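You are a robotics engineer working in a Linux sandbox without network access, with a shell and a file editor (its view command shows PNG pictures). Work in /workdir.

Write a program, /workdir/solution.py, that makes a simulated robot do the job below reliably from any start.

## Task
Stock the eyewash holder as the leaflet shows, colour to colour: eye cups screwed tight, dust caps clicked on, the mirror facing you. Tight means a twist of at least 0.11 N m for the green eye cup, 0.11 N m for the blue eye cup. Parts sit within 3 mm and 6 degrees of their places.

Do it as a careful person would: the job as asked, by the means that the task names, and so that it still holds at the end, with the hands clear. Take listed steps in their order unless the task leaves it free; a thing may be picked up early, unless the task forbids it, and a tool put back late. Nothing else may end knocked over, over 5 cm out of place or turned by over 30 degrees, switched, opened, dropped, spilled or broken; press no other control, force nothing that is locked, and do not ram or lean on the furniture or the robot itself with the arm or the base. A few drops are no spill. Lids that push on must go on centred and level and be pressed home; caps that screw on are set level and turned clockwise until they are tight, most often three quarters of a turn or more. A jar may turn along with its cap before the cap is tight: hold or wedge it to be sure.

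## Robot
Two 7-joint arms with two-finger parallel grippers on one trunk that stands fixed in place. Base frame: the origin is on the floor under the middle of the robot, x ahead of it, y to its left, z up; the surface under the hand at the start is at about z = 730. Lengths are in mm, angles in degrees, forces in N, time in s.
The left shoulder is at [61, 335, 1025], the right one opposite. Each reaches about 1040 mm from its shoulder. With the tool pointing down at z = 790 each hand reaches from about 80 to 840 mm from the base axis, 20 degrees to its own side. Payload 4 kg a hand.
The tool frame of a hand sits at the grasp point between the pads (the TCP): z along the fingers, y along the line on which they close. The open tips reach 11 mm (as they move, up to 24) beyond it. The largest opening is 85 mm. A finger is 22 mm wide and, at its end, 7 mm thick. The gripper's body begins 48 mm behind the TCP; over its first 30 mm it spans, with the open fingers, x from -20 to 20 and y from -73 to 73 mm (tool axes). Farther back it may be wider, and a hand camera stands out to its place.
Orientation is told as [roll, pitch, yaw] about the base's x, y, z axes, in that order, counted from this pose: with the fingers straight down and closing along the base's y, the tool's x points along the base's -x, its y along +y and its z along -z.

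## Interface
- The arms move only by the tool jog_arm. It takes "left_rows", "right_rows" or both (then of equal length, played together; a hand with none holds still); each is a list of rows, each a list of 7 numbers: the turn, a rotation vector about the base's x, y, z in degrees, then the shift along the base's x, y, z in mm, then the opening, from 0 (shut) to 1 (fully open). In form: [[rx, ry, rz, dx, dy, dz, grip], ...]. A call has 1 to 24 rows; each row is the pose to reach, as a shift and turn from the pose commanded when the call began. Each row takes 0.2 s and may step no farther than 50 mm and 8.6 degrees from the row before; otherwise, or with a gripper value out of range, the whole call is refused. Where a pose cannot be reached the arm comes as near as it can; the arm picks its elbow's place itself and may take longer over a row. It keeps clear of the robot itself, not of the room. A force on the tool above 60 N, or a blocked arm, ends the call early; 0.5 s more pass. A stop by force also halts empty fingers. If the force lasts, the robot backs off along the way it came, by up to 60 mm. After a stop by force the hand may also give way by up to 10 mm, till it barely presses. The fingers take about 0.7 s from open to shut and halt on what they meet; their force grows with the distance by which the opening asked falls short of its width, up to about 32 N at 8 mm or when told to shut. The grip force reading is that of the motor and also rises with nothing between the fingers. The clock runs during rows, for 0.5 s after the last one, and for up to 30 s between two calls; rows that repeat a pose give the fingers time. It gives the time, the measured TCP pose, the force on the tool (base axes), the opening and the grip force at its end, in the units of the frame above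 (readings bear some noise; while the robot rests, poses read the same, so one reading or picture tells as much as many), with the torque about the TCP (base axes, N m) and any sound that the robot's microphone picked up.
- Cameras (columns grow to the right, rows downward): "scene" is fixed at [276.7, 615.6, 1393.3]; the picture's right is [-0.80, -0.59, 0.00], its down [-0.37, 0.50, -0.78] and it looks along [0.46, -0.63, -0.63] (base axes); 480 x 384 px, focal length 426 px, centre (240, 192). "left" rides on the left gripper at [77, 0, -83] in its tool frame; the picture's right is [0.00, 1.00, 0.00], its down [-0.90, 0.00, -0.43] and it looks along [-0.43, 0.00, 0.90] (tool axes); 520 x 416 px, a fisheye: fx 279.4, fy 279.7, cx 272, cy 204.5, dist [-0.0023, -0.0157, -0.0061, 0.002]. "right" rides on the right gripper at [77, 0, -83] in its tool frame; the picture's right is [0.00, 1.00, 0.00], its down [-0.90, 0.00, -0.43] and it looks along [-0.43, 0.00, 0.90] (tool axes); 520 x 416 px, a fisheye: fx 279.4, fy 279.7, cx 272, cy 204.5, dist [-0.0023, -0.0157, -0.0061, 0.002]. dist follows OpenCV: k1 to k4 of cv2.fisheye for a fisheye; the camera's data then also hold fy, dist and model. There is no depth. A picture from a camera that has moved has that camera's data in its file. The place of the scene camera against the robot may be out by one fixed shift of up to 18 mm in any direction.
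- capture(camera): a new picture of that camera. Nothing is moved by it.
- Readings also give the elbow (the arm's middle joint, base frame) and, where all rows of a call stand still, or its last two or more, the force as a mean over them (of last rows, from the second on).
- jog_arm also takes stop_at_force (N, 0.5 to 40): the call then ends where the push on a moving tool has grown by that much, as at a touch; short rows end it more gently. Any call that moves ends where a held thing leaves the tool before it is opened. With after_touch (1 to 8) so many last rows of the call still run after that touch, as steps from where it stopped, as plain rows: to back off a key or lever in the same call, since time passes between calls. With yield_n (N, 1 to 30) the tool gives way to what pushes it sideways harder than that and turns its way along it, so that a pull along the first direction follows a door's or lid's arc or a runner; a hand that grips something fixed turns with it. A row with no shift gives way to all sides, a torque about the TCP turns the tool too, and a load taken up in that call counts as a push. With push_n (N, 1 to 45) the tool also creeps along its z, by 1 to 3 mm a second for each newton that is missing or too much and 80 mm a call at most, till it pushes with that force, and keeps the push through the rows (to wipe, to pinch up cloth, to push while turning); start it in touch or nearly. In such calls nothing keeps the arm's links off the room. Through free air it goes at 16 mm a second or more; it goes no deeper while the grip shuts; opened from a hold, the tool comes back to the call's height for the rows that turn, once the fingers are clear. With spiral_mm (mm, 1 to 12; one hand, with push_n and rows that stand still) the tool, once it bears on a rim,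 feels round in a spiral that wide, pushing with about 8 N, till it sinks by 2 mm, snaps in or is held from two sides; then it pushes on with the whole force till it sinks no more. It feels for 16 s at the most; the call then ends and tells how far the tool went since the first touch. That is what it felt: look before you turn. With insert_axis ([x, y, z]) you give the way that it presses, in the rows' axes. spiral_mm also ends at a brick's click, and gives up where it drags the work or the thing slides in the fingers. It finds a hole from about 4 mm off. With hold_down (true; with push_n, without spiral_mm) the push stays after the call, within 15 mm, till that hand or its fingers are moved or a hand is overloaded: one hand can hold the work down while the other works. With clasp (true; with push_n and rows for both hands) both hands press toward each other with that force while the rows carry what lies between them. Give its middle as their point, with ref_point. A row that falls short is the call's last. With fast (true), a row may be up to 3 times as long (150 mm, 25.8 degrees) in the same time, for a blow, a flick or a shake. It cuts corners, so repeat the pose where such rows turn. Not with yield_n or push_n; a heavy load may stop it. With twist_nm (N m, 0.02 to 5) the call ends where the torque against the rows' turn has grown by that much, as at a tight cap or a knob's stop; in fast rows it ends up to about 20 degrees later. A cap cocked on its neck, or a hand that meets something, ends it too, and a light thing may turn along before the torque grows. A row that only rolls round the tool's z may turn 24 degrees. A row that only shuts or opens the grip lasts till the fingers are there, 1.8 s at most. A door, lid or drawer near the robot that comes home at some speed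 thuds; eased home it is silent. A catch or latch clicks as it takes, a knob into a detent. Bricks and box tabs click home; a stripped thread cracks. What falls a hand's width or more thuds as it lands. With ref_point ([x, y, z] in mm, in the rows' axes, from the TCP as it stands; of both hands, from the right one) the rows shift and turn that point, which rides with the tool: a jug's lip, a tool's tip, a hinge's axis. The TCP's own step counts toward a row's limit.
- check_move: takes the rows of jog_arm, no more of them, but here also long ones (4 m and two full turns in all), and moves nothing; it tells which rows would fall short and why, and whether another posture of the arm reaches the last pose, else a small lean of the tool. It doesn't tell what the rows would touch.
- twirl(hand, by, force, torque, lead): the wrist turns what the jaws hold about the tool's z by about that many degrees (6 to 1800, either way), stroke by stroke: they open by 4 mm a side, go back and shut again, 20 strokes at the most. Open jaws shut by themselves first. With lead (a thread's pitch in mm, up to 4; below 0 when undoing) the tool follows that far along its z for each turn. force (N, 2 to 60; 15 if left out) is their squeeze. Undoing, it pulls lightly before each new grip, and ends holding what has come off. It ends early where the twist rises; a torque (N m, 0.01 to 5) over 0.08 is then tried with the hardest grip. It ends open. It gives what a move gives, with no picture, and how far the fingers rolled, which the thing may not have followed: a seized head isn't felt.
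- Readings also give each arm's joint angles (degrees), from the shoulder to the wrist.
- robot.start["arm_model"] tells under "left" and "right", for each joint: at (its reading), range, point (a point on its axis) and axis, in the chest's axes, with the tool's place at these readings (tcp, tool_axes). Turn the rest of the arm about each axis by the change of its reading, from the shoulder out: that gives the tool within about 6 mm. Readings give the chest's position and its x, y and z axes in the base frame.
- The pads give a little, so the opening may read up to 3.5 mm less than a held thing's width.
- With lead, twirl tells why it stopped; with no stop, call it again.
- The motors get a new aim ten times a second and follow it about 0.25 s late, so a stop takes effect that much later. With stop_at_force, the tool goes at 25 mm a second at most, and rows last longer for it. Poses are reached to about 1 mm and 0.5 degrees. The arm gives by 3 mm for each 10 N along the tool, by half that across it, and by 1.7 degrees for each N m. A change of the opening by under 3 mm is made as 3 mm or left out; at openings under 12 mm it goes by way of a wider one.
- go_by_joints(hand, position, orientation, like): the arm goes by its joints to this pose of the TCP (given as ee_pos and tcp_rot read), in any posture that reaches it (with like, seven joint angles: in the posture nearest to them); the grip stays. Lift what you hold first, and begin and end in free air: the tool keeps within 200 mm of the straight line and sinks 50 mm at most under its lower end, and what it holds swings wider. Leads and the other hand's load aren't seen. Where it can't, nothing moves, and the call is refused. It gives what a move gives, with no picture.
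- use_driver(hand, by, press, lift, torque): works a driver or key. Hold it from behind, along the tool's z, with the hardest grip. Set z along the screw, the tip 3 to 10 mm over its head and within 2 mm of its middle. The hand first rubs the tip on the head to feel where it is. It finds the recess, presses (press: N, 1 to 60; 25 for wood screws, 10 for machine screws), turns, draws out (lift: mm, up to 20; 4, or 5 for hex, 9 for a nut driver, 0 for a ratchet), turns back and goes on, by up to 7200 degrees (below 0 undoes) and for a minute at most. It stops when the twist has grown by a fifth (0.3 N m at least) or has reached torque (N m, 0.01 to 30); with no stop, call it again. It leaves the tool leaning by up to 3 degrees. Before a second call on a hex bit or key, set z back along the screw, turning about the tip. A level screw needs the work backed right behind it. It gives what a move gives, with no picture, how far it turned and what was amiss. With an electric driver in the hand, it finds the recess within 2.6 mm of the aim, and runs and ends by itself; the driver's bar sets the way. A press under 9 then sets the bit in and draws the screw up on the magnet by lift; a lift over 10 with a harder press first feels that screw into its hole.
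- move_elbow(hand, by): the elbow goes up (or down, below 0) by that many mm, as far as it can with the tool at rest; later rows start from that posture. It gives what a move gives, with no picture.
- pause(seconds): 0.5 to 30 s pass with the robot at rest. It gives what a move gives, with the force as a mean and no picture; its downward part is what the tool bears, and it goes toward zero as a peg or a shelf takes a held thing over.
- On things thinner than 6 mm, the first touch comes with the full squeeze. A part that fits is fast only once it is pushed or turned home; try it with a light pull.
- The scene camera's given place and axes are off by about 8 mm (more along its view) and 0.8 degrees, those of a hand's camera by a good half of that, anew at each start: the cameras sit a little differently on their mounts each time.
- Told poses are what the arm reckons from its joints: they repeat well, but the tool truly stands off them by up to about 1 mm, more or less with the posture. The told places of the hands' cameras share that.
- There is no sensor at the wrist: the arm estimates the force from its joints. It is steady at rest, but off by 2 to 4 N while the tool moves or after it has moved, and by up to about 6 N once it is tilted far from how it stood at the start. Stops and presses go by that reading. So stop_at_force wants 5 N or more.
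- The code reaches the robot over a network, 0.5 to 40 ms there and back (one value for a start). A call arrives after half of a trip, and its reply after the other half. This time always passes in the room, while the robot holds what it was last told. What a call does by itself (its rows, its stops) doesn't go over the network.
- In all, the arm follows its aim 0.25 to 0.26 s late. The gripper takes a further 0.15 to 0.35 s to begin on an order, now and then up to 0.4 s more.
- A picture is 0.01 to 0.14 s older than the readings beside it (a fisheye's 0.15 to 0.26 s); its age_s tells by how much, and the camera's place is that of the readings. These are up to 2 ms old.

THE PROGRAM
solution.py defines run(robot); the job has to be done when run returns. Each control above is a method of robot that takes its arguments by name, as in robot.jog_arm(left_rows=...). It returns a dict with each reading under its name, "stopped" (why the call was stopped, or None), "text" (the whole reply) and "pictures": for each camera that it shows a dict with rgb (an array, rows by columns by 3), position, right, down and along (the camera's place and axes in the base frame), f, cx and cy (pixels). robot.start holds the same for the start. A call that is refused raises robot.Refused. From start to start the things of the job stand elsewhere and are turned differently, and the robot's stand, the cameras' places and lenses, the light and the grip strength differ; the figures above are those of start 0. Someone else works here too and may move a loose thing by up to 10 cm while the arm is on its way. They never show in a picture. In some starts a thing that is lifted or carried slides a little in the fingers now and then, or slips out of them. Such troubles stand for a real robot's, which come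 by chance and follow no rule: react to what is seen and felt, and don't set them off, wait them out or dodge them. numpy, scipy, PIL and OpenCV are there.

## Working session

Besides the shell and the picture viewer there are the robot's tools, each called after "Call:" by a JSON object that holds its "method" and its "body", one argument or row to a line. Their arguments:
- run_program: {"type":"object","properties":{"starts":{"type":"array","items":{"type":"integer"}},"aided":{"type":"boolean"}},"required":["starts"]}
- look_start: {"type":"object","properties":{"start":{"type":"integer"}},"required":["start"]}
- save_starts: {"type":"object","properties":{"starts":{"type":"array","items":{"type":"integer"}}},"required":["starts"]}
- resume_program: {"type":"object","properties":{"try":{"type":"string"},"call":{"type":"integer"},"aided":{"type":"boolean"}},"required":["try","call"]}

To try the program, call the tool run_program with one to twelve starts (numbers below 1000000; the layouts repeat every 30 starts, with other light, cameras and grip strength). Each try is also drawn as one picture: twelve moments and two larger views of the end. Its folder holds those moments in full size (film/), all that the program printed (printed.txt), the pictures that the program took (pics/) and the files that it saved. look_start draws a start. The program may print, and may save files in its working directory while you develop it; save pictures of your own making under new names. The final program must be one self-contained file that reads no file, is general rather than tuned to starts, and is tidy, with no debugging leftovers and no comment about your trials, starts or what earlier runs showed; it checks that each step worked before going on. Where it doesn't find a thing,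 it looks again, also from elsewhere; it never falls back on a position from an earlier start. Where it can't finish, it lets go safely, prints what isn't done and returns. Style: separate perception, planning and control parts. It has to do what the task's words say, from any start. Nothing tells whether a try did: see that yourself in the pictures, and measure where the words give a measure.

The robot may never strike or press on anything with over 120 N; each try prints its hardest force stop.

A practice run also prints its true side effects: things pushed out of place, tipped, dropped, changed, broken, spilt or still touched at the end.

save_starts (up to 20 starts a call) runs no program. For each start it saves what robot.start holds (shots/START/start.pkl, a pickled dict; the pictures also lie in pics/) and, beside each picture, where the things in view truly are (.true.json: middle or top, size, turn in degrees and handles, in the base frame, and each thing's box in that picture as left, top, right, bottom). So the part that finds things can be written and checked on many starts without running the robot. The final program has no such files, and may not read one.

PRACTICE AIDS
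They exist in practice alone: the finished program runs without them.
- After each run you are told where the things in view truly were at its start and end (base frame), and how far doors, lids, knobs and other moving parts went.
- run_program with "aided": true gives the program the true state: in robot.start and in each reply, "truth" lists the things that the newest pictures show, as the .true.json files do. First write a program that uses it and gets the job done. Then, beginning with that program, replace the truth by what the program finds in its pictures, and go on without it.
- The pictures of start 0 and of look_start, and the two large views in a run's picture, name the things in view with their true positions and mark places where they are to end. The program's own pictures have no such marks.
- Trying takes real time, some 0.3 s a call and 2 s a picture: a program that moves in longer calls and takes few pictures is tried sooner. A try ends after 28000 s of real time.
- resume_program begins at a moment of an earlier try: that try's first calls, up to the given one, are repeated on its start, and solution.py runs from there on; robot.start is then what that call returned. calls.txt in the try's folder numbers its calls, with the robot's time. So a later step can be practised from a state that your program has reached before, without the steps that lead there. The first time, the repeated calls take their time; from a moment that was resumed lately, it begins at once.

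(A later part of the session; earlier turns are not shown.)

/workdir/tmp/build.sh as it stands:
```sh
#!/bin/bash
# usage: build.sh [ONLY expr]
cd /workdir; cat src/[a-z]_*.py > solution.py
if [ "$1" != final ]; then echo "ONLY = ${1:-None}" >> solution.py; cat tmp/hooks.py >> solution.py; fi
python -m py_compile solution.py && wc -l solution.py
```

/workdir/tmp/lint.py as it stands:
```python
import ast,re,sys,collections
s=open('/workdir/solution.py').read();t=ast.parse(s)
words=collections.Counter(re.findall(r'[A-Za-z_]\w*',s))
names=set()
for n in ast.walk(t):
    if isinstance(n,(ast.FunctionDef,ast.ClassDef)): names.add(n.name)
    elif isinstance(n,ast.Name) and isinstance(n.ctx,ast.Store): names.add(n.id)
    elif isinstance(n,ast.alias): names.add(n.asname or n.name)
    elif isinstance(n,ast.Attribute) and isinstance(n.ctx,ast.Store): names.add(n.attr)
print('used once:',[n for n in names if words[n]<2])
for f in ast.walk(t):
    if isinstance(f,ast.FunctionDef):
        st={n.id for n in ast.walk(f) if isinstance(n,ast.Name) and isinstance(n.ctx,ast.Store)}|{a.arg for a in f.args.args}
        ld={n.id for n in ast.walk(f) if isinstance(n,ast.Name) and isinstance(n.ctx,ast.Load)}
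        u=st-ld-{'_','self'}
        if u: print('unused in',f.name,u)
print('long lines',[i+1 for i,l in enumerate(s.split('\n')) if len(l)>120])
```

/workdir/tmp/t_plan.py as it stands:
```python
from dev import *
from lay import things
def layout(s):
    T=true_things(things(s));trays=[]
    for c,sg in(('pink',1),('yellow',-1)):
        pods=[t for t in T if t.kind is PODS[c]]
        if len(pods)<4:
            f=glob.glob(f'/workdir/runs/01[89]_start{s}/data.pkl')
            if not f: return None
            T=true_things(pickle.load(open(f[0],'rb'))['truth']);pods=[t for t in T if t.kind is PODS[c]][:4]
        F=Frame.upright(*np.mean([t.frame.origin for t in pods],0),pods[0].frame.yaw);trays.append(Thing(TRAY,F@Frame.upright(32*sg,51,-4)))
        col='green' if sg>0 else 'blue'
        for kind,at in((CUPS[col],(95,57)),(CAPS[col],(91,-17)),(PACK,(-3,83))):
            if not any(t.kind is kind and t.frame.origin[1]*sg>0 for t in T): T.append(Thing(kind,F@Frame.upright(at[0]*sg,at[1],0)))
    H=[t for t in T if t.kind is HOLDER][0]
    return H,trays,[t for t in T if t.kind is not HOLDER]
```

```bash
cd /workdir && cut -c1-200 runs/052_start925/log.txt | sed -n 28,42p; echo ...; cut -c1-200 runs/052_start925/log.txt | sed -n 78,125p
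```

```text
[87 t=147 v17]   feel left True target [723.8 118.8 735.9] at [723.9 119.4 762.4] F [1.2, -2.1, -0.2]
[88 t=148 v17]   grip left 66 -> 65.9
[89 t=150 v17] RAISE [724.2 120.5 730. ] -15 (Transfer(hand='left', pitch=-28, take=90, put=90, cost=0.0), None)
[92 t=153 v18]   follow holder True score 0.30 sight 0.95 [582.2 -56.9 730. ] d [0.4 1.4] yaw -90.2
[92 t=153 v18]   follow toppled green bottle True score 0.39 sight 1.00 [724.3 121.5 730. ] d [0.2 1. ] yaw -15.3
[94 t=157 v18]   feel left False target [724.9 123.6 761.5] at [725.3 123.2 761.3] F [0.9, -0.3, 3.4]
[96 t=158 v19]   closely True [723.4 119.  730. ] -16
[100 t=162 v19]   bring miss [0.6 0.7] cmd-meas [-0.1  0.7  0. ]
[101 t=164 v19]   grip left 0.0 -> 49.5
[103 t=167 v19] CALL jog_arm stopped in row 5 (left hand): the held thing left the tool; the commanded pose is now the measured one None
[103 t=167 v19] PRINT green bottle: it slipped out of the fingers.
[104 t=169 v19]   feel left False target [726.3 123.1 886.5] at [726.8 122.8 887. ] F [-0.1, -0.1, 2.0]
[123 t=192 v25] survey [('holder', [582.0, -58.0], -90, 1.0), ('blue bottle', [634.0, -369.0], -97, 0.5), ('toppled green bottle', [720.0, 109.0], -16, 0.56), ('tray', [523.0, 228.0], -95, 0.59), ('tr
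[123 t=192 v25] RAISE [719.5 108.8 730. ] -16 (Transfer(hand='left', pitch=-28, take=90, put=90, cost=0.0), None)
[126 t=201 v26]   follow holder True score 0.26 sight 0.98 [581.8 -58.1 730. ] d [-0.1  0.1] yaw -90.1
...
[192 t=293 v34] PRINT blue bottle: dropped for the test.
[193 t=295 v34]   feel right False target [ 731.6 -113.2  868.1] at [ 732.6 -112.3  868.8] F [0.3, 0.3, -0.8]
[214 t=321 v40] survey [('holder', [582.0, -59.0], -90, 1.0), ('green bottle', [599.0, 54.0], -90, 1.0), ('toppled blue bottle', [738.0, -63.0], -6, 0.55), ('tray', [523.0, 228.0], -95, 0.59), ('tray'
[214 t=321 v40] RAISE [737.9 -62.8 730. ] -6 (Transfer(hand='left', pitch=-45, take=90, put=90, cost=0.0), None)
[217 t=331 v41]   follow toppled blue bottle True score 0.38 sight 0.83 [737.7 -62.3 730. ] d [-0.3  0.5] yaw -6.3
[219 t=335 v41]   feel left False target [738.  -58.9 760.5] at [737.3 -59.4 759.8] F [0.6, 0.0, 4.9]
[221 t=336 v42]   closely False [737.7 -62.3 730. ] -6
[222 t=337 v42] RAISE [737.7 -62.3 730. ] -6 (Transfer(hand='left', pitch=-45, take=90, put=90, cost=0.0), None)
[225 t=339 v43]   follow toppled blue bottle True score 0.37 sight 0.84 [737.5 -61.9 730. ] d [-0.1  0.4] yaw -6.4
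[227 t=343 v43]   feel left False target [737.9 -58.5 760.5] at [737.1 -58.5 760. ] F [-0.8, -0.4, 3.0]
[229 t=344 v44]   closely False [737.5 -61.9 730. ] -6
[230 t=346 v44] RAISE [737.5 -61.9 730. ] -6 (Transfer(hand='left', pitch=-45, take=90, put=90, cost=0.0), None)
[233 t=348 v45]   follow toppled blue bottle True score 0.38 sight 0.86 [737.5 -62.  730. ] d [-0.  -0.1] yaw -6.4
[235 t=352 v45]   feel left False target [737.9 -58.6 760.5] at [737.1 -58.5 760.1] F [1.9, 0.2, 3.1]
[237 t=353 v46]   closely False [737.5 -62.  730. ] -6
[238 t=354 v46] RAISE [737.5 -62.  730. ] -6 (Transfer(hand='left', pitch=-45, take=90, put=90, cost=0.0), None)
[241 t=356 v47]   follow toppled blue bottle True score 0.39 sight 0.86 [737.7 -62.2 730. ] d [ 0.2 -0.2] yaw -6.3
[243 t=360 v47]   feel left False target [738.1 -58.8 760.5] at [737.4 -59.1 759.8] F [0.6, 0.0, 2.6]
[245 t=361 v48]   closely False [737.7 -62.2 730. ] -6
[246 t=363 v48] PRINT blue bottle: none is seen standing.
[247 t=365 v48]   feel left False target [738.1 -58.8 865.6] at [737.7 -58.8 865.5] F [0.3, -0.4, 2.6]
[267 t=389 v54] survey [('holder', [582.0, -58.0], -90, 1.0), ('green bottle', [599.0, 54.0], -90, 1.0), ('toppled blue bottle', [738.0, -62.0], -6, 0.55), ('tray', [523.0, 228.0], -95, 0.59), ('tray'
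[267 t=389 v54] RAISE [737.7 -62.2 730. ] -6 (Transfer(hand='left', pitch=45, take=270, put=270, cost=0.0), None)
[270 t=396 v55]   follow toppled blue bottle True score 0.43 sight 0.96 [737.3 -63.  730. ] d [-0.4 -0.8] yaw -6.1
[272 t=400 v55]   feel left False target [737.7 -59.6 760.5] at [737.3 -59.8 759.7] F [1.8, -1.7, 3.5]
[274 t=401 v56]   closely True [737.1 -62.2 730. ] -6
[276 t=403 v56]   bring miss [-0.3 -0.1] cmd-meas [-0.3 -0.3  0.2]
[277 t=405 v56]   grip left 0.0 -> 49.5
[282 t=419 v56]   feel left True target [824.9 -60.7 774.5] at [824.3 -60.  815.7] F [-0.1, -2.4, -2.2]
[283 t=421 v56]   grip left 66 -> 66.3
[284 t=423 v56] choose blue bottle [828.2 -59.5 730. ] Transfer(hand='right', pitch=30, take=105, put=90, cost=4.11979541768911)
[290 t=436 v57]   follow blue bottle True score 0.52 sight 1.00 [817.6 -60.7 730. ] d [-10.6  -1.2] yaw -81.0
[290 t=436 v57] choose blue bottle [817.6 -60.7 730. ] Transfer(hand='right', pitch=30, take=105, put=90, cost=4.11979541768911)
[293 t=439 v58]   follow blue bottle True score 0.60 sight 1.00 [817.6 -60.5 730. ] d [-0.1  0.2] yaw -81.0
[296 t=444 v58]   feel right False target [816.7 -60.9 814.5] at [816.2 -60.5 813.8] F [-0.2, -1.1, -0.3]
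[298 t=445 v59]   closely True [817.  -60.9 730. ] -81
[302 t=449 v59]   bring miss [-0.2  0.3] cmd-meas [-0.1  0.  -0.1]
[303 t=451 v59]   grip right 0.0 -> 49.9
[307 t=456 v60]   TRUE blue eyewash bottle off(tool) [1.  0.8 0.5] dz 0.1 tilt 0 w 49.9
[307 t=456 v60]   follow holder True score 0.51 sight 0.31 [581.6 -58.7 730. ] d [-0.4 -0.7] yaw -89.9
[307 t=456 v60]   inhand True
[308 t=458 v60]   bring miss [ 0.2 -0. ] cmd-meas [ 0.7 -0.3  0.5]
[309 t=461 v60]   feel right False target [ 597.9 -170.7  872.7] at [ 597.8 -170.6  872.5] F [1.3, -1.1, -2.2]
[311 t=462 v61]   TRUE blue eyewash bottle off(tool) [ 1.5  0.1 -0. ] dz 0.8 tilt 0 w 49.9
[311 t=462 v61]   follow holder True score 0.59 sight 0.32 [581.  -58.7 730. ] d [-0.6  0. ] yaw -90.0
[311 t=462 v61]   inhand True
[313 t=464 v61]   bring miss [-0.1 -0.2] cmd-meas [-0.5 -0.3  0.1]
[314 t=468 v61]   feel right False target [ 596.3 -170.5  852.7] at [ 596.1 -170.6  852.1] F [0.6, -0.2, -3.0]
```

```bash
cd /workdir && grep -n "def follow_closely" -A22 src/c_perception.py; grep -n "def follow\b" -A30 src/c_perception.py; cat src/e_control.py
```

```text
522:    def follow_closely(self, view, part):
523-        """Measure a part between the open fingers; tell whether it was seen.  In their shade, edges are enough."""
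524-        others = self.things(part, *self.trays)
525-        seen = fit(view, nudge(view, part, others, 3), others)
526-        if max(rated(view, seen, others).score, seen.score / 3) < FAINT:
527-            return False
528-        part.frame = seen.frame
529-        return True
530-
531-    def misses(self, view, thing):
532-        """Whether a view should show a thing well, and does not."""
533-        seen = measure(view, thing, self.things(thing, *self.trays), span=3)
534-        return seen.in_sight > 0.4 and seen.score < FAINT / 2
535-
536-    def follow_around(self, view, part):
537-        """Measure a loose part anew, with whatever is near it and well in sight."""
538-        for thing in (self.holder, *self.loose):
539-            near = thing is not part and thing.apart(part) < 80 + thing.kind.radius
540-            if near and outline(view, thing, self.things(thing, *self.trays))[2] > 0.7:
541-                self.follow(view, thing)
542-        seen = self.follow(view, part)
543-        if seen and part.kind is MIRROR:
544-            part.frame = between_its_ends(view, part).frame
501:    def follow(self, view, thing, hiding=()):
502-        """Measure a thing anew, and look around for it if it has gone; tell whether it was seen."""
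503-        others = [*self.things(thing, *self.trays), *hiding]
504-        seen = measure(view, thing, others)
505-        stayed = seen.apart(thing) < 4 and min(seen.score, seen.in_sight) > FAINT
506-        if not stayed and seen.merit < SEEN + 0.1 and thing not in self.stocked.values():
507-            area = [(middle - 130, middle + 130) for middle in thing.frame.origin[:2]]
508-            floor_at = self.floor_at if thing is not self.holder else lambda _: TABLE
509-            around = [found for found in detect(view, thing.kind, area, floor_at, others, 6)
510-                      if found.merit > max(SEEN + 0.1, 1.5 * seen.merit)
511-                      and not any(overlap(found, other) for other in others if other not in self.stocked.values())]
512-            if around:
513-                seen = around[0] if thing is self.holder else self._squared(around[0])
514-        if not stayed and seen.merit < SEEN:
515-            return False
516-        if thing is self.holder:
517-            self.put_holder(seen.frame)
518-        else:
519-            thing.frame = seen.frame
520-        return True
521-
522-    def follow_closely(self, view, part):
523-        """Measure a part between the open fingers; tell whether it was seen.  In their shade, edges are enough."""
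524-        others = self.things(part, *self.trays)
525-        seen = fit(view, nudge(view, part, others, 3), others)
526-        if max(rated(view, seen, others).score, seen.score / 3) < FAINT:
527-            return False
528-        part.frame = seen.frame
529-        return True
530-
531-    def misses(self, view, thing):


# ======================================================================================
# Control
# ======================================================================================

ROWS_PER_CALL = 24


class Link:
    """The robot together with its newest readings and what it has heard."""

    def __init__(self, robot):
        self.robot = robot
        self.readings = robot.start
        self.sounds = []

    def call(self, tool, **arguments):
        try:
            self.readings = getattr(self.robot, tool)(**arguments)
        except self.robot.Refused as refusal:
            raise Trouble(f"{tool} was refused: {refusal}") from refusal
        if self.readings.get("heard"):
            self.sounds.append(str(self.readings["heard"]))
        return self.readings


class Hand:
    """One arm with its gripper and camera."""

    def __init__(self, link, name):
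        self.link, self.name, self.side = link, name, SIDE[name]
        self.opening = min(FULL_OPENING, self.width)
        self.pose = Pose(self.frame.origin, spin=-180.0 * self.side)
        self.aim = self.frame
        self.camera = Camera()
        self.load = None

    def reading(self, key):
        return self.link.readings[f"{self.name}_{key}"]

    @property
    def width(self):
        return float(self.reading("grip_width"))

    @property
    def flipped(self):
        """Whether the wrist has gone through its stretched pose, so that it bends the wrong way."""
        return self.reading("joint angles")[5] < 0

    @property
    def frame(self):
        turn = Rotation.from_euler("xyz", self.reading("tcp_rot"), degrees=True).as_matrix()
        return Frame(vec(*self.reading("ee_pos")), turn @ FINGERS_DOWN)

    def look(self):
        self.link.call("pause", seconds=0.5)
        picture = self.link.robot.capture(camera=self.name)["pictures"][self.name]
        return View(picture, self.frame, self.width, self.camera)

    def grip(self, opening):
        self.opening = opening
        self._jog([self.aim])
        return self.width

    def move(self, *poses, step=45.0, opening=None):
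        """Go through the poses in straight lines, slowing down at each."""
        if opening is not None:
            self.opening = opening
        stops = (self.pose,) + poses
        rows = [pose for a, b in zip(stops, stops[1:]) for pose in _eased(a, b, step)]
        for first in range(0, len(rows), ROWS_PER_CALL - 4):
            batch = rows[first:first + ROWS_PER_CALL - 4]
            stopped = self._jog([pose.frame for pose in batch])
            self.pose = batch[-1]
            if stopped:
                self._take_stock()
                raise Trouble(f"the {self.name} arm was stopped: {stopped}")
        self._arrive(poses[-1])

    def feel(self, pose, force=6.0, step=5.0):
        """Go slowly to a pose; tell whether something was touched on the way."""
        count = int(np.clip(math.ceil(self.pose.gap(pose)[0] / step), 1, ROWS_PER_CALL))
        rows = [self.pose.toward(pose, (i + 1) / count).frame for i in range(count)]
        touched = bool(self._jog(rows, stop_at_force=force))
        self.pose = pose
        if touched:
            self._take_stock()
        return touched

    def bring(self, point, target):
        """Correct the hand sideways until a point of its tool frame is over a target."""
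        for _ in range(4):
            miss = (target - self.frame.out(point)) * [1, 1, 0]
            if np.linalg.norm(miss) < 0.3:
                return
            self.pose = self.pose.shifted(miss)
            self._jog([self.pose.frame] * 2)

    def press(self, force, enough):
        """Push down step by step until `enough` says so or the force is reached; then let up."""
        start = self.pose
        for _ in range(30):
            if enough() or self.reading("force")[2] > force:
                break
            self.pose = self.pose.raised(-3)
            if self._jog([self.pose.frame] * 2):
                self._take_stock()
                break
        self.move(start.raised(3), step=10)

    def screw(self, angle, torque):
        """Turn what is held along its thread; tell how far the fingers rolled and whether it got tight."""
        rolled, stopped, wrist = 0.0, None, self.reading("joint angles")[6]
        for _ in range(4):
            if stopped or rolled > abs(angle) - 30:
                break
            reply = self.link.call("twirl", hand=self.name, by=math.copysign(abs(angle) - rolled, angle), force=20,
                                   torque=torque, lead=math.copysign(THREAD_PITCH, angle))
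            rolled, stopped = rolled + abs(reply["fingers rolled"]), reply["stopped"]
        turned = (wrist - self.reading("joint angles")[6]) * self.side
        self.pose = replace(self.pose, heading=self.pose.heading + turned)
        self._take_stock()
        self.opening = self.width
        return rolled, "torque" in (stopped or "")

    def tug(self):
        """Pull lightly at what is between the fingers; tell whether it holds fast."""
        self.grip(0)
        start = self.pose
        fast = self.feel(start.raised(12))
        self.feel(start)
        return fast

    def come_free(self):
        """Rise with care.  Whatever holds the hand back is let go."""
        if not self.load and self.width > 2 and self.reading("grip_force") > 3:
            self.grip(min(FULL_OPENING, self.width + 9))
        if self.feel(self.pose.raised(45), force=12) and self.load:
            self.load = None
            self.come_free()

    def take_posture(self, pose):
        """Go to a pose by the joints, into the posture with the elbow up and out."""
        angles = Rotation.from_matrix(pose.axes @ FINGERS_DOWN).as_euler("xyz", degrees=True)
        self.link.call("go_by_joints", hand=self.name, position=pose.position.tolist(),
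                       orientation=angles.tolist(), like=arm_joints(self.name, pose).tolist())
        self.pose, self.aim = pose, self.frame

    def _jog(self, frames, **options):
        grip = float(np.clip(self.opening / FULL_OPENING, 0, 1))
        rows = [[*turn_vector(f.axes @ self.aim.axes.T).tolist(), *(f.origin - self.aim.origin).tolist(), grip]
                for f in frames]
        reply = self.link.call("jog_arm", **{f"{self.name}_rows": rows}, **options)
        self.aim = frames[-1]
        if reply["stopped"] and "left the tool" in reply["stopped"]:
            self.load = None
            self._take_stock()
            raise Trouble("it slipped out of the fingers")
        return reply["stopped"]

    def _take_stock(self):
        """Go on from where the hand really is."""
        self.aim = self.frame
        twist = (self.aim.axes @ self.pose.axes.T)
        heading = self.pose.heading + math.degrees(math.atan2(twist[1, 0], twist[0, 0]))
        self.pose = replace(self.pose, position=self.aim.origin, heading=heading)

    def _is_at(self, pose, distance, angle):
        here = self.frame
        return (np.linalg.norm(here.origin - pose.position) < distance
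                and np.linalg.norm(turn_vector(here.axes @ pose.axes.T)) < angle)

    def _arrive(self, pose):
        """Take out a small error that is left at the end of a move; a large one is trouble."""
        for tolerance in ((1.6, 0.5), (4, 2)):
            if not self._is_at(pose, *tolerance) and self._is_at(pose, 12, 4):
                self.aim = self.frame
                self._jog([pose.frame] * 2)
        if not self._is_at(pose, 4, 2):
            self._take_stock()
            raise Trouble(f"the {self.name} arm fell short")


def _eased(start, end, step):
    """Poses one row apart from start to end, with a half step at either end."""
    distance, angle = start.gap(end)
    count = math.ceil(max(distance / step, angle / (8.0 * min(1.0, step / 30)), 1e-6))
    shares = [(i + 0.5) / count for i in range(count)] + [1.0]
    return [start.toward(end, share) for share in shares]
```

```bash
cd /workdir && export OMP_NUM_THREADS=1 && tmp/build.sh final && python tmp/lint.py; (python tmp/t_job.py 0 | cut -c1-200 > /tmp/j0.txt &  python tmp/t_job.py 1 | cut -c1-200 > /tmp/j1.txt; wait); cat /tmp/j0.txt /tmp/j1.txt; tmp/build.sh final; cp solution.py tmp/final_v5.py; rm -rf tmp/src_v5; cp -r src tmp/src_v5; wc -l solution.py; tail -5 solution.py
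```

```text
2116 solution.py
used once: ['__matmul__']
long lines []
0 12s [] [] []
2 10s [] [] []
4 10s [] [] []
6 10s [] [] []
8 10s [] [] []
10 10s [] [] []
12 10s [] [] []
14 11s [] [] []
16 10s [] [] []
18 10s [] [] []
20 10s [] [] []
22 10s [] [] []
24 10s [] [] []
26 10s [] [] []
28 10s [] [] []
1 11s [] [] []
3 9s [] [] []
5 10s [] [] []
7 9s [] [] []
9 10s [] [] []
11 10s [] [] []
13 10s [] [] []
15 10s [] [] []
17 10s [] [] []
19 10s [] [] []
21 10s [] [] []
23 10s [] [] []
25 9s [] [] []
27 9s [] [] []
29 10s [] [] []
2116 solution.py
2116 solution.py


def run(robot):
    missing = Job(robot).run()
    print("Not done: " + ", ".join(missing) if missing else "The holder is stocked.")
```

Call:
{"method": "run_program", "body": {
  "starts": [936,942,952,953,954,955,956,957]
}}

```text
start 936: the program ran to its end; ended at 1028 s after 673 calls; force stops 0; side effects: none; picture: runs/053_start936/film.png
truly, at the start (base frame, mm): eyewash holder middle [666.0, -90.0, 786.0], turned -166.0 degrees; green eyewash bottle middle [818.0, 70.0, 795.0], turned -152.0 degrees; pink pod middle [584.0, 297.0, 775.0], turned -101.0 degrees; pink pod middle [594.0, 346.0, 775.0], turned -101.0 degrees; pink pod middle [633.0, 287.0, 775.0], turned -101.0 degrees; pink pod middle [643.0, 336.0, 775.0], turned -101.0 degrees; eye pad pack middle [695.0, 303.0, 765.0], turned -101.0 degrees; blue eyewash bottle middle [794.0, -326.0, 795.0], turned 48.0 degrees; yellow pod middle [530.0, -347.0, 775.0], turned -93.0 degrees; yellow pod middle [527.0, -397.0, 775.0], turned -93.0 degrees; yellow pod middle [580.0, -350.0, 775.0], turned -93.0 degrees; yellow pod middle [577.0, -400.0, 775.0], turned -93.0 degrees; eye pad pack middle [636.0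, -381.0, 765.0], turned -93.0 degrees; mirror middle [751.0, 297.0, 793.0], turned -101.0 degrees; green eye cup middle [650.0, 212.0, 755.0], turned -101.0 degrees; green dust cap middle [579.0, 231.0, 743.0], turned -101.0 degrees
truly, at the end (base frame, mm): eyewash holder middle [581.0, -18.0, 786.0], turned -90.0 degrees; green eyewash bottle middle [598.0, 93.0, 803.0], turned -139.0 degrees; pink pod middle [534.0, -72.0, 779.0], turned -90.0 degrees; pink pod middle [535.0, -36.0, 779.0], turned -90.0 degrees; pink pod middle [535.0, 36.0, 779.0], turned -90.0 degrees; pink pod middle [535.0, 0.0, 779.0], turned -90.0 degrees; eye pad pack middle [535.0, 95.0, 769.0], turned -90.0 degrees; blue eyewash bottle middle [596.0, -131.0, 803.0], turned 14.0 degrees; yellow pod middle [574.0, -72.0, 779.0], turned -90.0 degrees; yellow pod middle [575.0, -36.0, 779.0], turned -90.0 degrees; yellow pod middle [575.0, -1.0, 779.0], turned -90.0 degrees; yellow pod middle [575.0, 36.0, 779.0], turned -91.0 degrees; eye pad pack middle [534.0, -130.0, 769.0], turned -90.0 degrees; mirror middle [625.0, -18.0, 797.0], turned -90.0 degrees; green eye cup middle [598.0, 93.0, 875.0], turned -91.0 degrees; green dust cap middle [598.0, 93.0, 896.0], turned -49.0 degrees
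The green bottle is in place.
The blue bottle is in place.
The green eye cup is in place.
The blue eye cup is in place.
The green dust cap is in place.
The blue dust cap is in place.
The mirror is in place.
The yellow pod 1 is in place.
The yellow pod 2 is in place.
The yellow pod 3 is in place.
The yellow pod 4 is in place.
The pink pod 1 is in place.
The pink pod 2 is in place.
The pink pod 3 is in place.
The pink pod 4 is in place.
The eye pad pack 1 is in place.
The eye pad pack 2 is in place.
The holder is stocked.

start 942: the program ran to its end; ended at 1006 s after 678 calls; force stops 0; side effects: none; picture: runs/053_start942/film.png
truly, at the start (base frame, mm): eyewash holder middle [578.0, -113.0, 786.0], turned 19.0 degrees; green eyewash bottle middle [808.0, 209.0, 795.0], turned 15.0 degrees; pink pod middle [449.0, 241.0, 775.0], turned -99.0 degrees; pink pod middle [457.0, 291.0, 775.0], turned -99.0 degrees; pink pod middle [498.0, 233.0, 775.0], turned -99.0 degrees; pink pod middle [506.0, 283.0, 775.0], turned -99.0 degrees; eye pad pack middle [560.0, 252.0, 765.0], turned -99.0 degrees; blue eyewash bottle middle [695.0, -425.0, 795.0], turned 127.0 degrees; yellow pod middle [467.0, -388.0, 775.0], turned -97.0 degrees; yellow pod middle [461.0, -438.0, 775.0], turned -97.0 degrees; yellow pod middle [517.0, -394.0, 775.0], turned -97.0 degrees; yellow pod middle [511.0, -444.0, 775.0], turned -97.0 degrees; eye pad pack middle [571.0, -429.0, 765.0], turned -97.0 degrees; mirror middle [616.0, 248.0, 793.0], turned -99.0 degrees; green eye cup middle [519.0, 159.0, 755.0], turned -99.0 degrees; green dust cap middle [446.0, 175.0, 743.0], turned -99.0 degrees
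truly, at the end (base frame, mm): eyewash holder middle [583.0, -83.0, 786.0], turned -90.0 degrees; green eyewash bottle middle [600.0, 29.0, 803.0], turned 14.0 degrees; pink pod middle [536.0, -136.0, 779.0], turned -93.0 degrees; pink pod middle [536.0, -100.0, 779.0], turned -90.0 degrees; pink pod middle [537.0, -28.0, 779.0], turned -90.0 degrees; pink pod middle [537.0, -64.0, 779.0], turned -90.0 degrees; eye pad pack middle [538.0, 30.0, 769.0], turned -90.0 degrees; blue eyewash bottle middle [598.0, -195.0, 803.0], turned 80.0 degrees; yellow pod middle [576.0, -137.0, 779.0], turned -91.0 degrees; yellow pod middle [577.0, -29.0, 779.0], turned -92.0 degrees; yellow pod middle [577.0, -64.0, 779.0], turned -91.0 degrees; yellow pod middle [576.0, -100.0, 779.0], turned -90.0 degrees; eye pad pack middle [536.0, -194.0, 769.0], turned -90.0 degrees; mirror middle [627.0, -82.0, 797.0], turned -90.0 degrees; green eye cup middle [600.0, 29.0, 875.0], turned -91.0 degrees; green dust cap middle [600.0, 29.0, 896.0], turned -41.0 degrees
The green bottle is in place.
The blue bottle is in place.
The green eye cup is in place.
The blue eye cup is in place.
The green dust cap is in place.
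The blue dust cap is in place.
The mirror is in place.
The yellow pod 1 is in place.
The yellow pod 2 is in place.
The yellow pod 3 is in place.
The yellow pod 4 is in place.
The pink pod 1 is in place.
The pink pod 2 is in place.
The pink pod 3 is in place.
The pink pod 4 is in place.
The eye pad pack 1 is in place.
The eye pad pack 2 is in place.
The holder is stocked.

start 952: the program ran to its end; ended at 993 s after 669 calls; force stops 0; side effects: none; picture: runs/053_start952/film.png
truly, at the start (base frame, mm): eyewash holder middle [682.0, -46.0, 786.0], turned 32.0 degrees; green eyewash bottle middle [827.0, 276.0, 795.0], turned -36.0 degrees; pink pod middle [551.0, 267.0, 775.0], turned -92.0 degrees; pink pod middle [552.0, 317.0, 775.0], turned -92.0 degrees; pink pod middle [601.0, 265.0, 775.0], turned -92.0 degrees; pink pod middle [602.0, 315.0, 775.0], turned -92.0 degrees; eye pad pack middle [660.0, 292.0, 765.0], turned -92.0 degrees; blue eyewash bottle middle [737.0, -392.0, 799.0], turned -78.0 degrees; yellow pod middle [572.0, -364.0, 775.0], turned -91.0 degrees; yellow pod middle [571.0, -414.0, 775.0], turned -91.0 degrees; yellow pod middle [622.0, -364.0, 775.0], turned -91.0 degrees; yellow pod middle [621.0, -414.0, 775.0], turned -91.0 degrees; eye pad pack middle [679.0, -393.0, 765.0], turned -91.0 degrees; mirror middle [716.0, 295.0, 793.0], turned -92.0 degrees; green eye cup middle [631.0, 194.0, 755.0], turned -92.0 degrees; green dust cap middle [557.0, 200.0, 743.0], turned -92.0 degrees
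truly, at the end (base frame, mm): eyewash holder middle [582.0, -24.0, 786.0], turned -90.0 degrees; green eyewash bottle middle [599.0, 88.0, 803.0], turned -22.0 degrees; pink pod middle [536.0, 30.0, 779.0], turned -89.0 degrees; pink pod middle [536.0, -41.0, 779.0], turned -89.0 degrees; pink pod middle [536.0, -77.0, 779.0], turned -89.0 degrees; pink pod middle [536.0, -6.0, 779.0], turned -90.0 degrees; eye pad pack middle [536.0, 89.0, 769.0], turned -90.0 degrees; blue eyewash bottle middle [599.0, -136.0, 803.0], turned -106.0 degrees; yellow pod middle [576.0, -77.0, 779.0], turned -90.0 degrees; yellow pod middle [576.0, 30.0, 779.0], turned -90.0 degrees; yellow pod middle [576.0, -5.0, 779.0], turned -90.0 degrees; yellow pod middle [576.0, -41.0, 779.0], turned -90.0 degrees; eye pad pack middle [535.0, -135.0, 769.0], turned -90.0 degrees; mirror middle [626.0, -24.0, 797.0], turned -90.0 degrees; green eye cup middle [599.0, 88.0, 875.0], turned -74.0 degrees; green dust cap middle [599.0, 88.0, 896.0], turned -150.0 degrees
The green bottle is in place.
The blue bottle is in place.
The green eye cup is in place.
The blue eye cup is in place.
The green dust cap is in place.
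The blue dust cap is in place.
The mirror is in place.
The yellow pod 1 is in place.
The yellow pod 2 is in place.
The yellow pod 3 is in place.
The yellow pod 4 is in place.
The pink pod 1 is in place.
The pink pod 2 is in place.
The pink pod 3 is in place.
The pink pod 4 is in place.
The eye pad pack 1 is in place.
The eye pad pack 2 is in place.
The holder is stocked.

start 953: the program ran to its end; ended at 983 s after 650 calls; force stops 0; side effects: none; picture: runs/053_start953/film.png
truly, at the start (base frame, mm): eyewash holder middle [661.0, 57.0, 786.0], turned 164.0 degrees; green eyewash bottle middle [904.0, 318.0, 795.0], turned -154.0 degrees; pink pod middle [546.0, 348.0, 775.0], turned -93.0 degrees; pink pod middle [549.0, 398.0, 775.0], turned -93.0 degrees; pink pod middle [596.0, 346.0, 775.0], turned -93.0 degrees; pink pod middle [599.0, 395.0, 775.0], turned -93.0 degrees; eye pad pack middle [655.0, 370.0, 765.0], turned -93.0 degrees; blue eyewash bottle middle [820.0, -116.0, 795.0], turned -72.0 degrees; yellow pod middle [556.0, -307.0, 775.0], turned -88.0 degrees; yellow pod middle [558.0, -357.0, 775.0], turned -88.0 degrees; yellow pod middle [606.0, -306.0, 775.0], turned -88.0 degrees; yellow pod middle [608.0, -356.0, 775.0], turned -88.0 degrees; eye pad pack middle [665.0, -332.0, 765.0], turned -88.0 degrees; mirror middle [712.0, 372.0, 793.0], turned -93.0 degrees; green eye cup middle [624.0, 274.0, 755.0], turned -93.0 degrees; green dust cap middle [550.0, 282.0, 743.0], turned -93.0 degrees
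truly, at the end (base frame, mm): eyewash holder middle [582.0, 10.0, 786.0], turned -90.0 degrees; green eyewash bottle middle [599.0, 123.0, 803.0], turned -142.0 degrees; pink pod middle [536.0, -44.0, 779.0], turned -90.0 degrees; pink pod middle [536.0, -7.0, 779.0], turned -90.0 degrees; pink pod middle [537.0, 65.0, 779.0], turned -88.0 degrees; pink pod middle [536.0, 29.0, 779.0], turned -90.0 degrees; eye pad pack middle [537.0, 123.0, 769.0], turned -90.0 degrees; blue eyewash bottle middle [598.0, -102.0, 803.0], turned -85.0 degrees; yellow pod middle [576.0, -43.0, 779.0], turned -90.0 degrees; yellow pod middle [576.0, -8.0, 779.0], turned -90.0 degrees; yellow pod middle [577.0, 28.0, 779.0], turned -87.0 degrees; yellow pod middle [577.0, 64.0, 779.0], turned -91.0 degrees; eye pad pack middle [535.0, -101.0, 769.0], turned -90.0 degrees; mirror middle [626.0, 11.0, 797.0], turned -90.0 degrees; green eye cup middle [599.0, 123.0, 875.0], turned -91.0 degrees; green dust cap middle [599.0, 123.0, 896.0], turned -45.0 degrees
The green bottle is in place.
The blue bottle is in place.
The green eye cup is in place.
The blue eye cup is in place.
The green dust cap is in place.
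The blue dust cap is in place.
The mirror is in place.
The yellow pod 1 is in place.
The yellow pod 2 is in place.
The yellow pod 3 is in place.
The yellow pod 4 is in place.
The pink pod 1 is in place.
The pink pod 2 is in place.
The pink pod 3 is in place.
The pink pod 4 is in place.
The eye pad pack 1 is in place.
The eye pad pack 2 is in place.
The holder is stocked.

start 954: the program ran to its end; ended at 1029 s after 671 calls; force stops 0; side effects: none; picture: runs/053_start954/film.png
truly, at the start (base frame, mm): eyewash holder middle [673.0, -86.0, 786.0], turned 7.0 degrees; green eyewash bottle middle [889.0, 206.0, 795.0], turned 18.0 degrees; pink pod middle [561.0, 274.0, 775.0], turned -92.0 degrees; pink pod middle [563.0, 324.0, 775.0], turned -92.0 degrees; pink pod middle [611.0, 272.0, 775.0], turned -92.0 degrees; pink pod middle [613.0, 322.0, 775.0], turned -92.0 degrees; eye pad pack middle [670.0, 298.0, 765.0], turned -92.0 degrees; blue eyewash bottle middle [777.0, -238.0, 795.0], turned 151.0 degrees; yellow pod middle [581.0, -387.0, 775.0], turned -73.0 degrees; yellow pod middle [596.0, -435.0, 775.0], turned -73.0 degrees; yellow pod middle [629.0, -372.0, 775.0], turned -73.0 degrees; yellow pod middle [644.0, -420.0, 775.0], turned -73.0 degrees; eye pad pack middle [693.0, -383.0, 765.0], turned -73.0 degrees; mirror middle [726.0, 301.0, 793.0], turned -92.0 degrees; green eye cup middle [640.0, 201.0, 755.0], turned -92.0 degrees; green dust cap middle [566.0, 208.0, 743.0], turned -92.0 degrees
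truly, at the end (base frame, mm): eyewash holder middle [583.0, -20.0, 786.0], turned -90.0 degrees; green eyewash bottle middle [598.0, 92.0, 803.0], turned 34.0 degrees; pink pod middle [537.0, 34.0, 779.0], turned -88.0 degrees; pink pod middle [537.0, -38.0, 779.0], turned -90.0 degrees; pink pod middle [537.0, -74.0, 779.0], turned -90.0 degrees; pink pod middle [537.0, -2.0, 779.0], turned -88.0 degrees; eye pad pack middle [537.0, 91.0, 769.0], turned -90.0 degrees; blue eyewash bottle middle [599.0, -132.0, 803.0], turned 149.0 degrees; yellow pod middle [577.0, -74.0, 779.0], turned -90.0 degrees; yellow pod middle [577.0, 34.0, 779.0], turned -91.0 degrees; yellow pod middle [577.0, -2.0, 779.0], turned -90.0 degrees; yellow pod middle [577.0, -38.0, 779.0], turned -91.0 degrees; eye pad pack middle [538.0, -132.0, 769.0], turned -90.0 degrees; mirror middle [627.0, -19.0, 797.0], turned -90.0 degrees; green eye cup middle [598.0, 92.0, 875.0], turned -73.0 degrees; green dust cap middle [598.0, 92.0, 896.0], turned -149.0 degrees
The green bottle is in place.
The blue bottle is in place.
The green eye cup is in place.
The blue eye cup is in place.
The green dust cap is in place.
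The blue dust cap is in place.
The mirror is in place.
The yellow pod 1 is in place.
The yellow pod 2 is in place.
The yellow pod 3 is in place.
The yellow pod 4 is in place.
The pink pod 1 is in place.
The pink pod 2 is in place.
The pink pod 3 is in place.
The pink pod 4 is in place.
The eye pad pack 1 is in place.
The eye pad pack 2 is in place.
The holder is stocked.

start 955: the program ran to its end; ended at 1211 s after 873 calls; force stops 0; side effects: none; picture: runs/053_start955/film.png
truly, at the start (base frame, mm): eyewash holder middle [598.0, -58.0, 786.0], turned -152.0 degrees; green eyewash bottle middle [778.0, 270.0, 795.0], turned -16.0 degrees; pink pod middle [447.0, 243.0, 775.0], turned -95.0 degrees; pink pod middle [452.0, 292.0, 775.0], turned -95.0 degrees; pink pod middle [497.0, 238.0, 775.0], turned -95.0 degrees; pink pod middle [502.0, 288.0, 775.0], turned -95.0 degrees; eye pad pack middle [557.0, 260.0, 765.0], turned -95.0 degrees; blue eyewash bottle middle [634.0, -369.0, 799.0], turned -115.0 degrees; yellow pod middle [465.0, -336.0, 775.0], turned -97.0 degrees; yellow pod middle [459.0, -386.0, 775.0], turned -97.0 degrees; yellow pod middle [515.0, -342.0, 775.0], turned -97.0 degrees; yellow pod middle [509.0, -392.0, 775.0], turned -97.0 degrees; eye pad pack middle [569.0, -377.0, 765.0], turned -97.0 degrees; mirror middle [614.0, 260.0, 793.0], turned -95.0 degrees; green eye cup middle [522.0, 165.0, 755.0], turned -95.0 degrees; green dust cap middle [449.0, 176.0, 743.0], turned -95.0 degrees
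truly, at the end (base frame, mm): eyewash holder middle [582.0, -57.0, 786.0], turned -90.0 degrees; green eyewash bottle middle [599.0, 55.0, 803.0], turned 29.0 degrees; pink pod middle [536.0, -111.0, 779.0], turned -90.0 degrees; pink pod middle [536.0, -75.0, 779.0], turned -91.0 degrees; pink pod middle [536.0, -3.0, 779.0], turned -91.0 degrees; pink pod middle [536.0, -40.0, 779.0], turned -88.0 degrees; eye pad pack middle [535.0, 56.0, 769.0], turned -90.0 degrees; blue eyewash bottle middle [597.0, -170.0, 803.0], turned -93.0 degrees; yellow pod middle [576.0, -111.0, 779.0], turned -90.0 degrees; yellow pod middle [576.0, -75.0, 779.0], turned -90.0 degrees; yellow pod middle [576.0, -4.0, 779.0], turned -90.0 degrees; yellow pod middle [576.0, -39.0, 779.0], turned -90.0 degrees; eye pad pack middle [536.0, -170.0, 769.0], turned -90.0 degrees; mirror middle [626.0, -57.0, 797.0], turned -90.0 degrees; green eye cup middle [599.0, 55.0, 875.0], turned -90.0 degrees; green dust cap middle [599.0, 55.0, 896.0], turned -76.0 degrees
The green bottle is in place.
The blue bottle is in place.
The green eye cup is in place.
The blue eye cup is in place.
The green dust cap is in place.
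blue dust cap: no hand can bring it to its place.
blue dust cap: no hand can bring it to its place.
blue dust cap: no hand can bring it to its place.
The mirror is in place.
The yellow pod 1 is in place.
The yellow pod 2 is in place.
The yellow pod 3 is in place.
The yellow pod 4 is in place.
The pink pod 1 is in place.
The pink pod 2 is in place.
The pink pod 3 is in place.
The pink pod 4 is in place.
The eye pad pack 1 is in place.
The eye pad pack 2 is in place.
blue dust cap: the fingers do not get around it.
blue dust cap: the fingers do not get around it.
blue dust cap: the fingers do not get around it.
Not done: blue dust cap

start 956: the program ran to its end; ended at 1006 s after 665 calls; force stops 0; side effects: none; picture: runs/053_start956/film.png
truly, at the start (base frame, mm): eyewash holder middle [667.0, -14.0, 786.0], turned -2.0 degrees; green eyewash bottle middle [804.0, 319.0, 795.0], turned 61.0 degrees; pink pod middle [543.0, 312.0, 775.0], turned -92.0 degrees; pink pod middle [545.0, 362.0, 775.0], turned -92.0 degrees; pink pod middle [593.0, 310.0, 775.0], turned -92.0 degrees; pink pod middle [595.0, 360.0, 775.0], turned -92.0 degrees; eye pad pack middle [652.0, 336.0, 765.0], turned -92.0 degrees; blue eyewash bottle middle [791.0, -143.0, 795.0], turned 112.0 degrees; yellow pod middle [539.0, -313.0, 775.0], turned -97.0 degrees; yellow pod middle [533.0, -362.0, 775.0], turned -97.0 degrees; yellow pod middle [589.0, -319.0, 775.0], turned -97.0 degrees; yellow pod middle [583.0, -368.0, 775.0], turned -97.0 degrees; eye pad pack middle [643.0, -354.0, 765.0], turned -97.0 degrees; mirror middle [709.0, 339.0, 793.0], turned -92.0 degrees; green eye cup middle [622.0, 239.0, 755.0], turned -92.0 degrees; green dust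 cap middle [548.0, 246.0, 743.0], turned -92.0 degrees
truly, at the end (base frame, mm): eyewash holder middle [583.0, -2.0, 786.0], turned -90.0 degrees; green eyewash bottle middle [597.0, 110.0, 803.0], turned 105.0 degrees; pink pod middle [536.0, 52.0, 779.0], turned -89.0 degrees; pink pod middle [536.0, -20.0, 779.0], turned -90.0 degrees; pink pod middle [537.0, -56.0, 779.0], turned -89.0 degrees; pink pod middle [536.0, 16.0, 779.0], turned -90.0 degrees; eye pad pack middle [535.0, 110.0, 769.0], turned -90.0 degrees; blue eyewash bottle middle [599.0, -114.0, 803.0], turned 98.0 degrees; yellow pod middle [576.0, 51.0, 779.0], turned -90.0 degrees; yellow pod middle [576.0, 16.0, 779.0], turned -90.0 degrees; yellow pod middle [577.0, -56.0, 779.0], turned -89.0 degrees; yellow pod middle [577.0, -20.0, 779.0], turned -90.0 degrees; eye pad pack middle [537.0, -114.0, 769.0], turned -90.0 degrees; mirror middle [627.0, -2.0, 797.0], turned -90.0 degrees; green eye cup middle [597.0, 110.0, 875.0], turned -91.0 degrees; green dust cap middle [597.0, 110.0, 896.0], turned -44.0 degrees
The green bottle is in place.
The blue bottle is in place.
The green eye cup is in place.
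The blue eye cup is in place.
The green dust cap is in place.
The blue dust cap is in place.
The mirror is in place.
The yellow pod 1 is in place.
The yellow pod 2 is in place.
The yellow pod 3 is in place.
The yellow pod 4 is in place.
The pink pod 1 is in place.
The pink pod 2 is in place.
The pink pod 3 is in place.
The pink pod 4 is in place.
The eye pad pack 1 is in place.
The eye pad pack 2 is in place.
The holder is stocked.

start 957: the program ran to its end; ended at 1002 s after 684 calls; force stops 0; side effects: none; picture: runs/053_start957/film.png
truly, at the start (base frame, mm): eyewash holder middle [561.0, 0.0, 786.0], turned 3.0 degrees; green eyewash bottle middle [772.0, 318.0, 795.0], turned 97.0 degrees; pink pod middle [454.0, 277.0, 775.0], turned -83.0 degrees; pink pod middle [448.0, 326.0, 775.0], turned -83.0 degrees; pink pod middle [504.0, 283.0, 775.0], turned -83.0 degrees; pink pod middle [497.0, 333.0, 775.0], turned -83.0 degrees; eye pad pack middle [558.0, 318.0, 765.0], turned -83.0 degrees; blue eyewash bottle middle [706.0, -242.0, 795.0], turned -123.0 degrees; yellow pod middle [427.0, -333.0, 775.0], turned -84.0 degrees; yellow pod middle [432.0, -383.0, 775.0], turned -84.0 degrees; yellow pod middle [476.0, -328.0, 775.0], turned -84.0 degrees; yellow pod middle [482.0, -377.0, 775.0], turned -84.0 degrees; eye pad pack middle [537.0, -349.0, 765.0], turned -84.0 degrees; mirror middle [613.0, 330.0, 793.0], turned -83.0 degrees; green eye cup middle [545.0, 218.0, 755.0], turned -83.0 degrees; green dust cap middle [471.0, 212.0, 743.0], turned -83.0 degrees
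truly, at the end (base frame, mm): eyewash holder middle [583.0, -7.0, 786.0], turned -90.0 degrees; green eyewash bottle middle [598.0, 105.0, 803.0], turned 143.0 degrees; pink pod middle [537.0, -61.0, 779.0], turned -88.0 degrees; pink pod middle [536.0, -25.0, 779.0], turned -89.0 degrees; pink pod middle [536.0, 47.0, 779.0], turned -89.0 degrees; pink pod middle [536.0, 11.0, 779.0], turned -89.0 degrees; eye pad pack middle [536.0, 105.0, 769.0], turned -90.0 degrees; blue eyewash bottle middle [599.0, -118.0, 803.0], turned -107.0 degrees; yellow pod middle [577.0, -25.0, 779.0], turned -90.0 degrees; yellow pod middle [576.0, 47.0, 779.0], turned -90.0 degrees; yellow pod middle [577.0, -61.0, 779.0], turned -88.0 degrees; yellow pod middle [576.0, 11.0, 779.0], turned -89.0 degrees; eye pad pack middle [537.0, -119.0, 769.0], turned -90.0 degrees; mirror middle [627.0, -7.0, 797.0], turned -90.0 degrees; green eye cup middle [598.0, 105.0, 875.0], turned -73.0 degrees; green dust cap middle [598.0, 105.0, 896.0], turned -45.0 degrees
The green bottle is in place.
The blue bottle is in place.
The green eye cup is in place.
The blue eye cup is in place.
The green dust cap is in place.
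The blue dust cap is in place.
The mirror is in place.
The yellow pod 1 is in place.
The yellow pod 2 is in place.
The yellow pod 3 is in place.
The yellow pod 4 is in place.
The pink pod 1 is in place.
The pink pod 2 is in place.
The pink pod 3 is in place.
The pink pod 4 is in place.
The eye pad pack 1 is in place.
The eye pad pack 2 is in place.
The holder is stocked.
```

View /workdir/runs/053_start955/film.png

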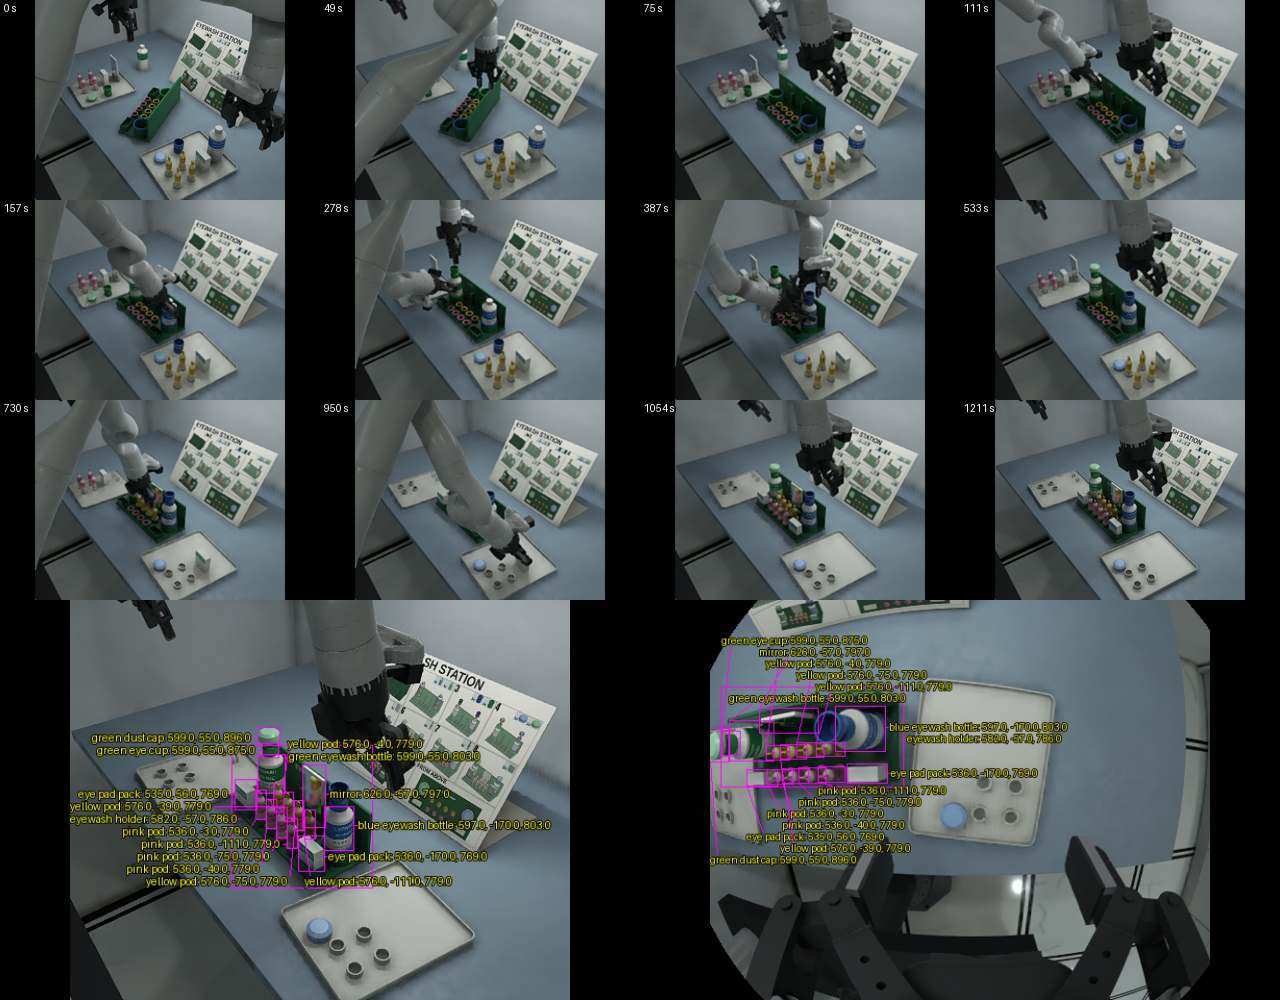

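```bash
cd /workdir && cat tmp/replay.py; cat tmp/pics.py; ls runs/053_start955/pics | wc -l; grep -n "capture" runs/053_start955/calls.txt | sed -n 25,70p | cut -c1-100
```

```text
exec(open('/workdir/tmp/dev.py').read())
import json
_V=run_views('048_start918')
def _cam_in_tool(v):
    u,_,w=np.linalg.svd(np.column_stack([v['right'],v['down'],v['along']]))
    return Frame(*v['tool']).inverse()@Frame(vec(*v['position']),u@w)
class Replay:
    def __init__(s,run):
        s.d=glob.glob(f'/workdir/runs/{run}*')[0]
        s.files={}
        for p in glob.glob(s.d+'/pics/*.json'):
            n,h=p.split('/')[-1][:-5].split('_')
            if int(n): s.files[int(n)]=(p,h)
        s.order=sorted(s.files); s.cam={}; s.inv={}
        for h in SIDE:
            j=json.load(open(s.d+f'/pics/000_{h}.json'))
            s.inv[h]=_cam_in_tool(next(v for v in _V if v['hand']==h)).inverse()
            s.cam[h]=Camera(); vs=[s.view(n,85) for n in s.order if s.files[n][1]==h and n<30][:3]
            s.cam[h].grey=grey_from_table(vs); s.cam[h].mount,sc=calibrate(vs)
    def view(s,n,w=85):
        p,h=s.files[n]; j=json.load(open(p)); j['rgb']=np.array(Image.open(p[:-4]+'png').convert('RGB'))
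        u,_,v=np.linalg.svd(np.column_stack([j['right'],j['down'],j['along']]))
        return View(j,Frame(vec(*j['position']),u@v)@s.inv[h],w,s.cam[h])
import sys,glob,numpy as np,cv2
from PIL import Image
d=glob.glob(f'/workdir/runs/{sys.argv[1]}*')[0];ims=[]
for n in sys.argv[2:]:
    p=glob.glob(d+f'/pics/{int(n):03d}_*.png')[0]
    im=np.array(Image.open(p).convert('RGB')).astype(float)
    im=np.clip(im*min(2.2,220/np.percentile(im,97)),0,255).astype('uint8').copy()
    cv2.putText(im,n,(5,20),0,.6,(255,0,0),2);ims.append(im)
while len(ims)%3: ims.append(ims[0]*0)
Image.fromarray(np.vstack([np.hstack(ims[i:i+3]) for i in range(0,len(ims),3)])).save('/workdir/tmp/a.png')
344
161:161 299.2 s capture
170:170 310.0 s capture
173:173 312.1 s capture
197:197 412.0 s capture
201:201 417.7 s capture
205:205 421.9 s capture
214:214 432.6 s capture
217:217 434.9 s capture
237:237 456.1 s capture
241:241 461.9 s capture
245:245 466.1 s capture
249:249 469.5 s capture
254:254 477.3 s capture
257:257 480.2 s capture
260:260 483.1 s capture
263:263 486.3 s capture
266:266 489.2 s capture
269:269 491.9 s capture
272:272 497.6 s capture
275:275 500.5 s capture
278:278 504.0 s capture
281:281 507.1 s capture
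284:284 510.0 s capture
287:287 512.7 s capture
290:290 518.3 s capture
294:294 522.9 s capture
297:297 525.6 s capture
300:300 528.7 s capture
303:303 531.7 s capture
307:307 535.3 s capture
310:310 541.4 s capture
314:314 546.3 s capture
321:321 556.2 s capture
325:325 561.9 s capture
333:333 574.1 s capture
338:338 582.0 s capture
342:342 586.7 s capture
351:351 597.4 s capture
359:359 605.9 s capture
368:368 616.8 s capture
372:372 620.7 s capture
375:375 625.0 s capture
379:379 629.8 s capture
384:384 636.7 s capture
389:389 641.9 s capture
395:395 650.1 s capture
```

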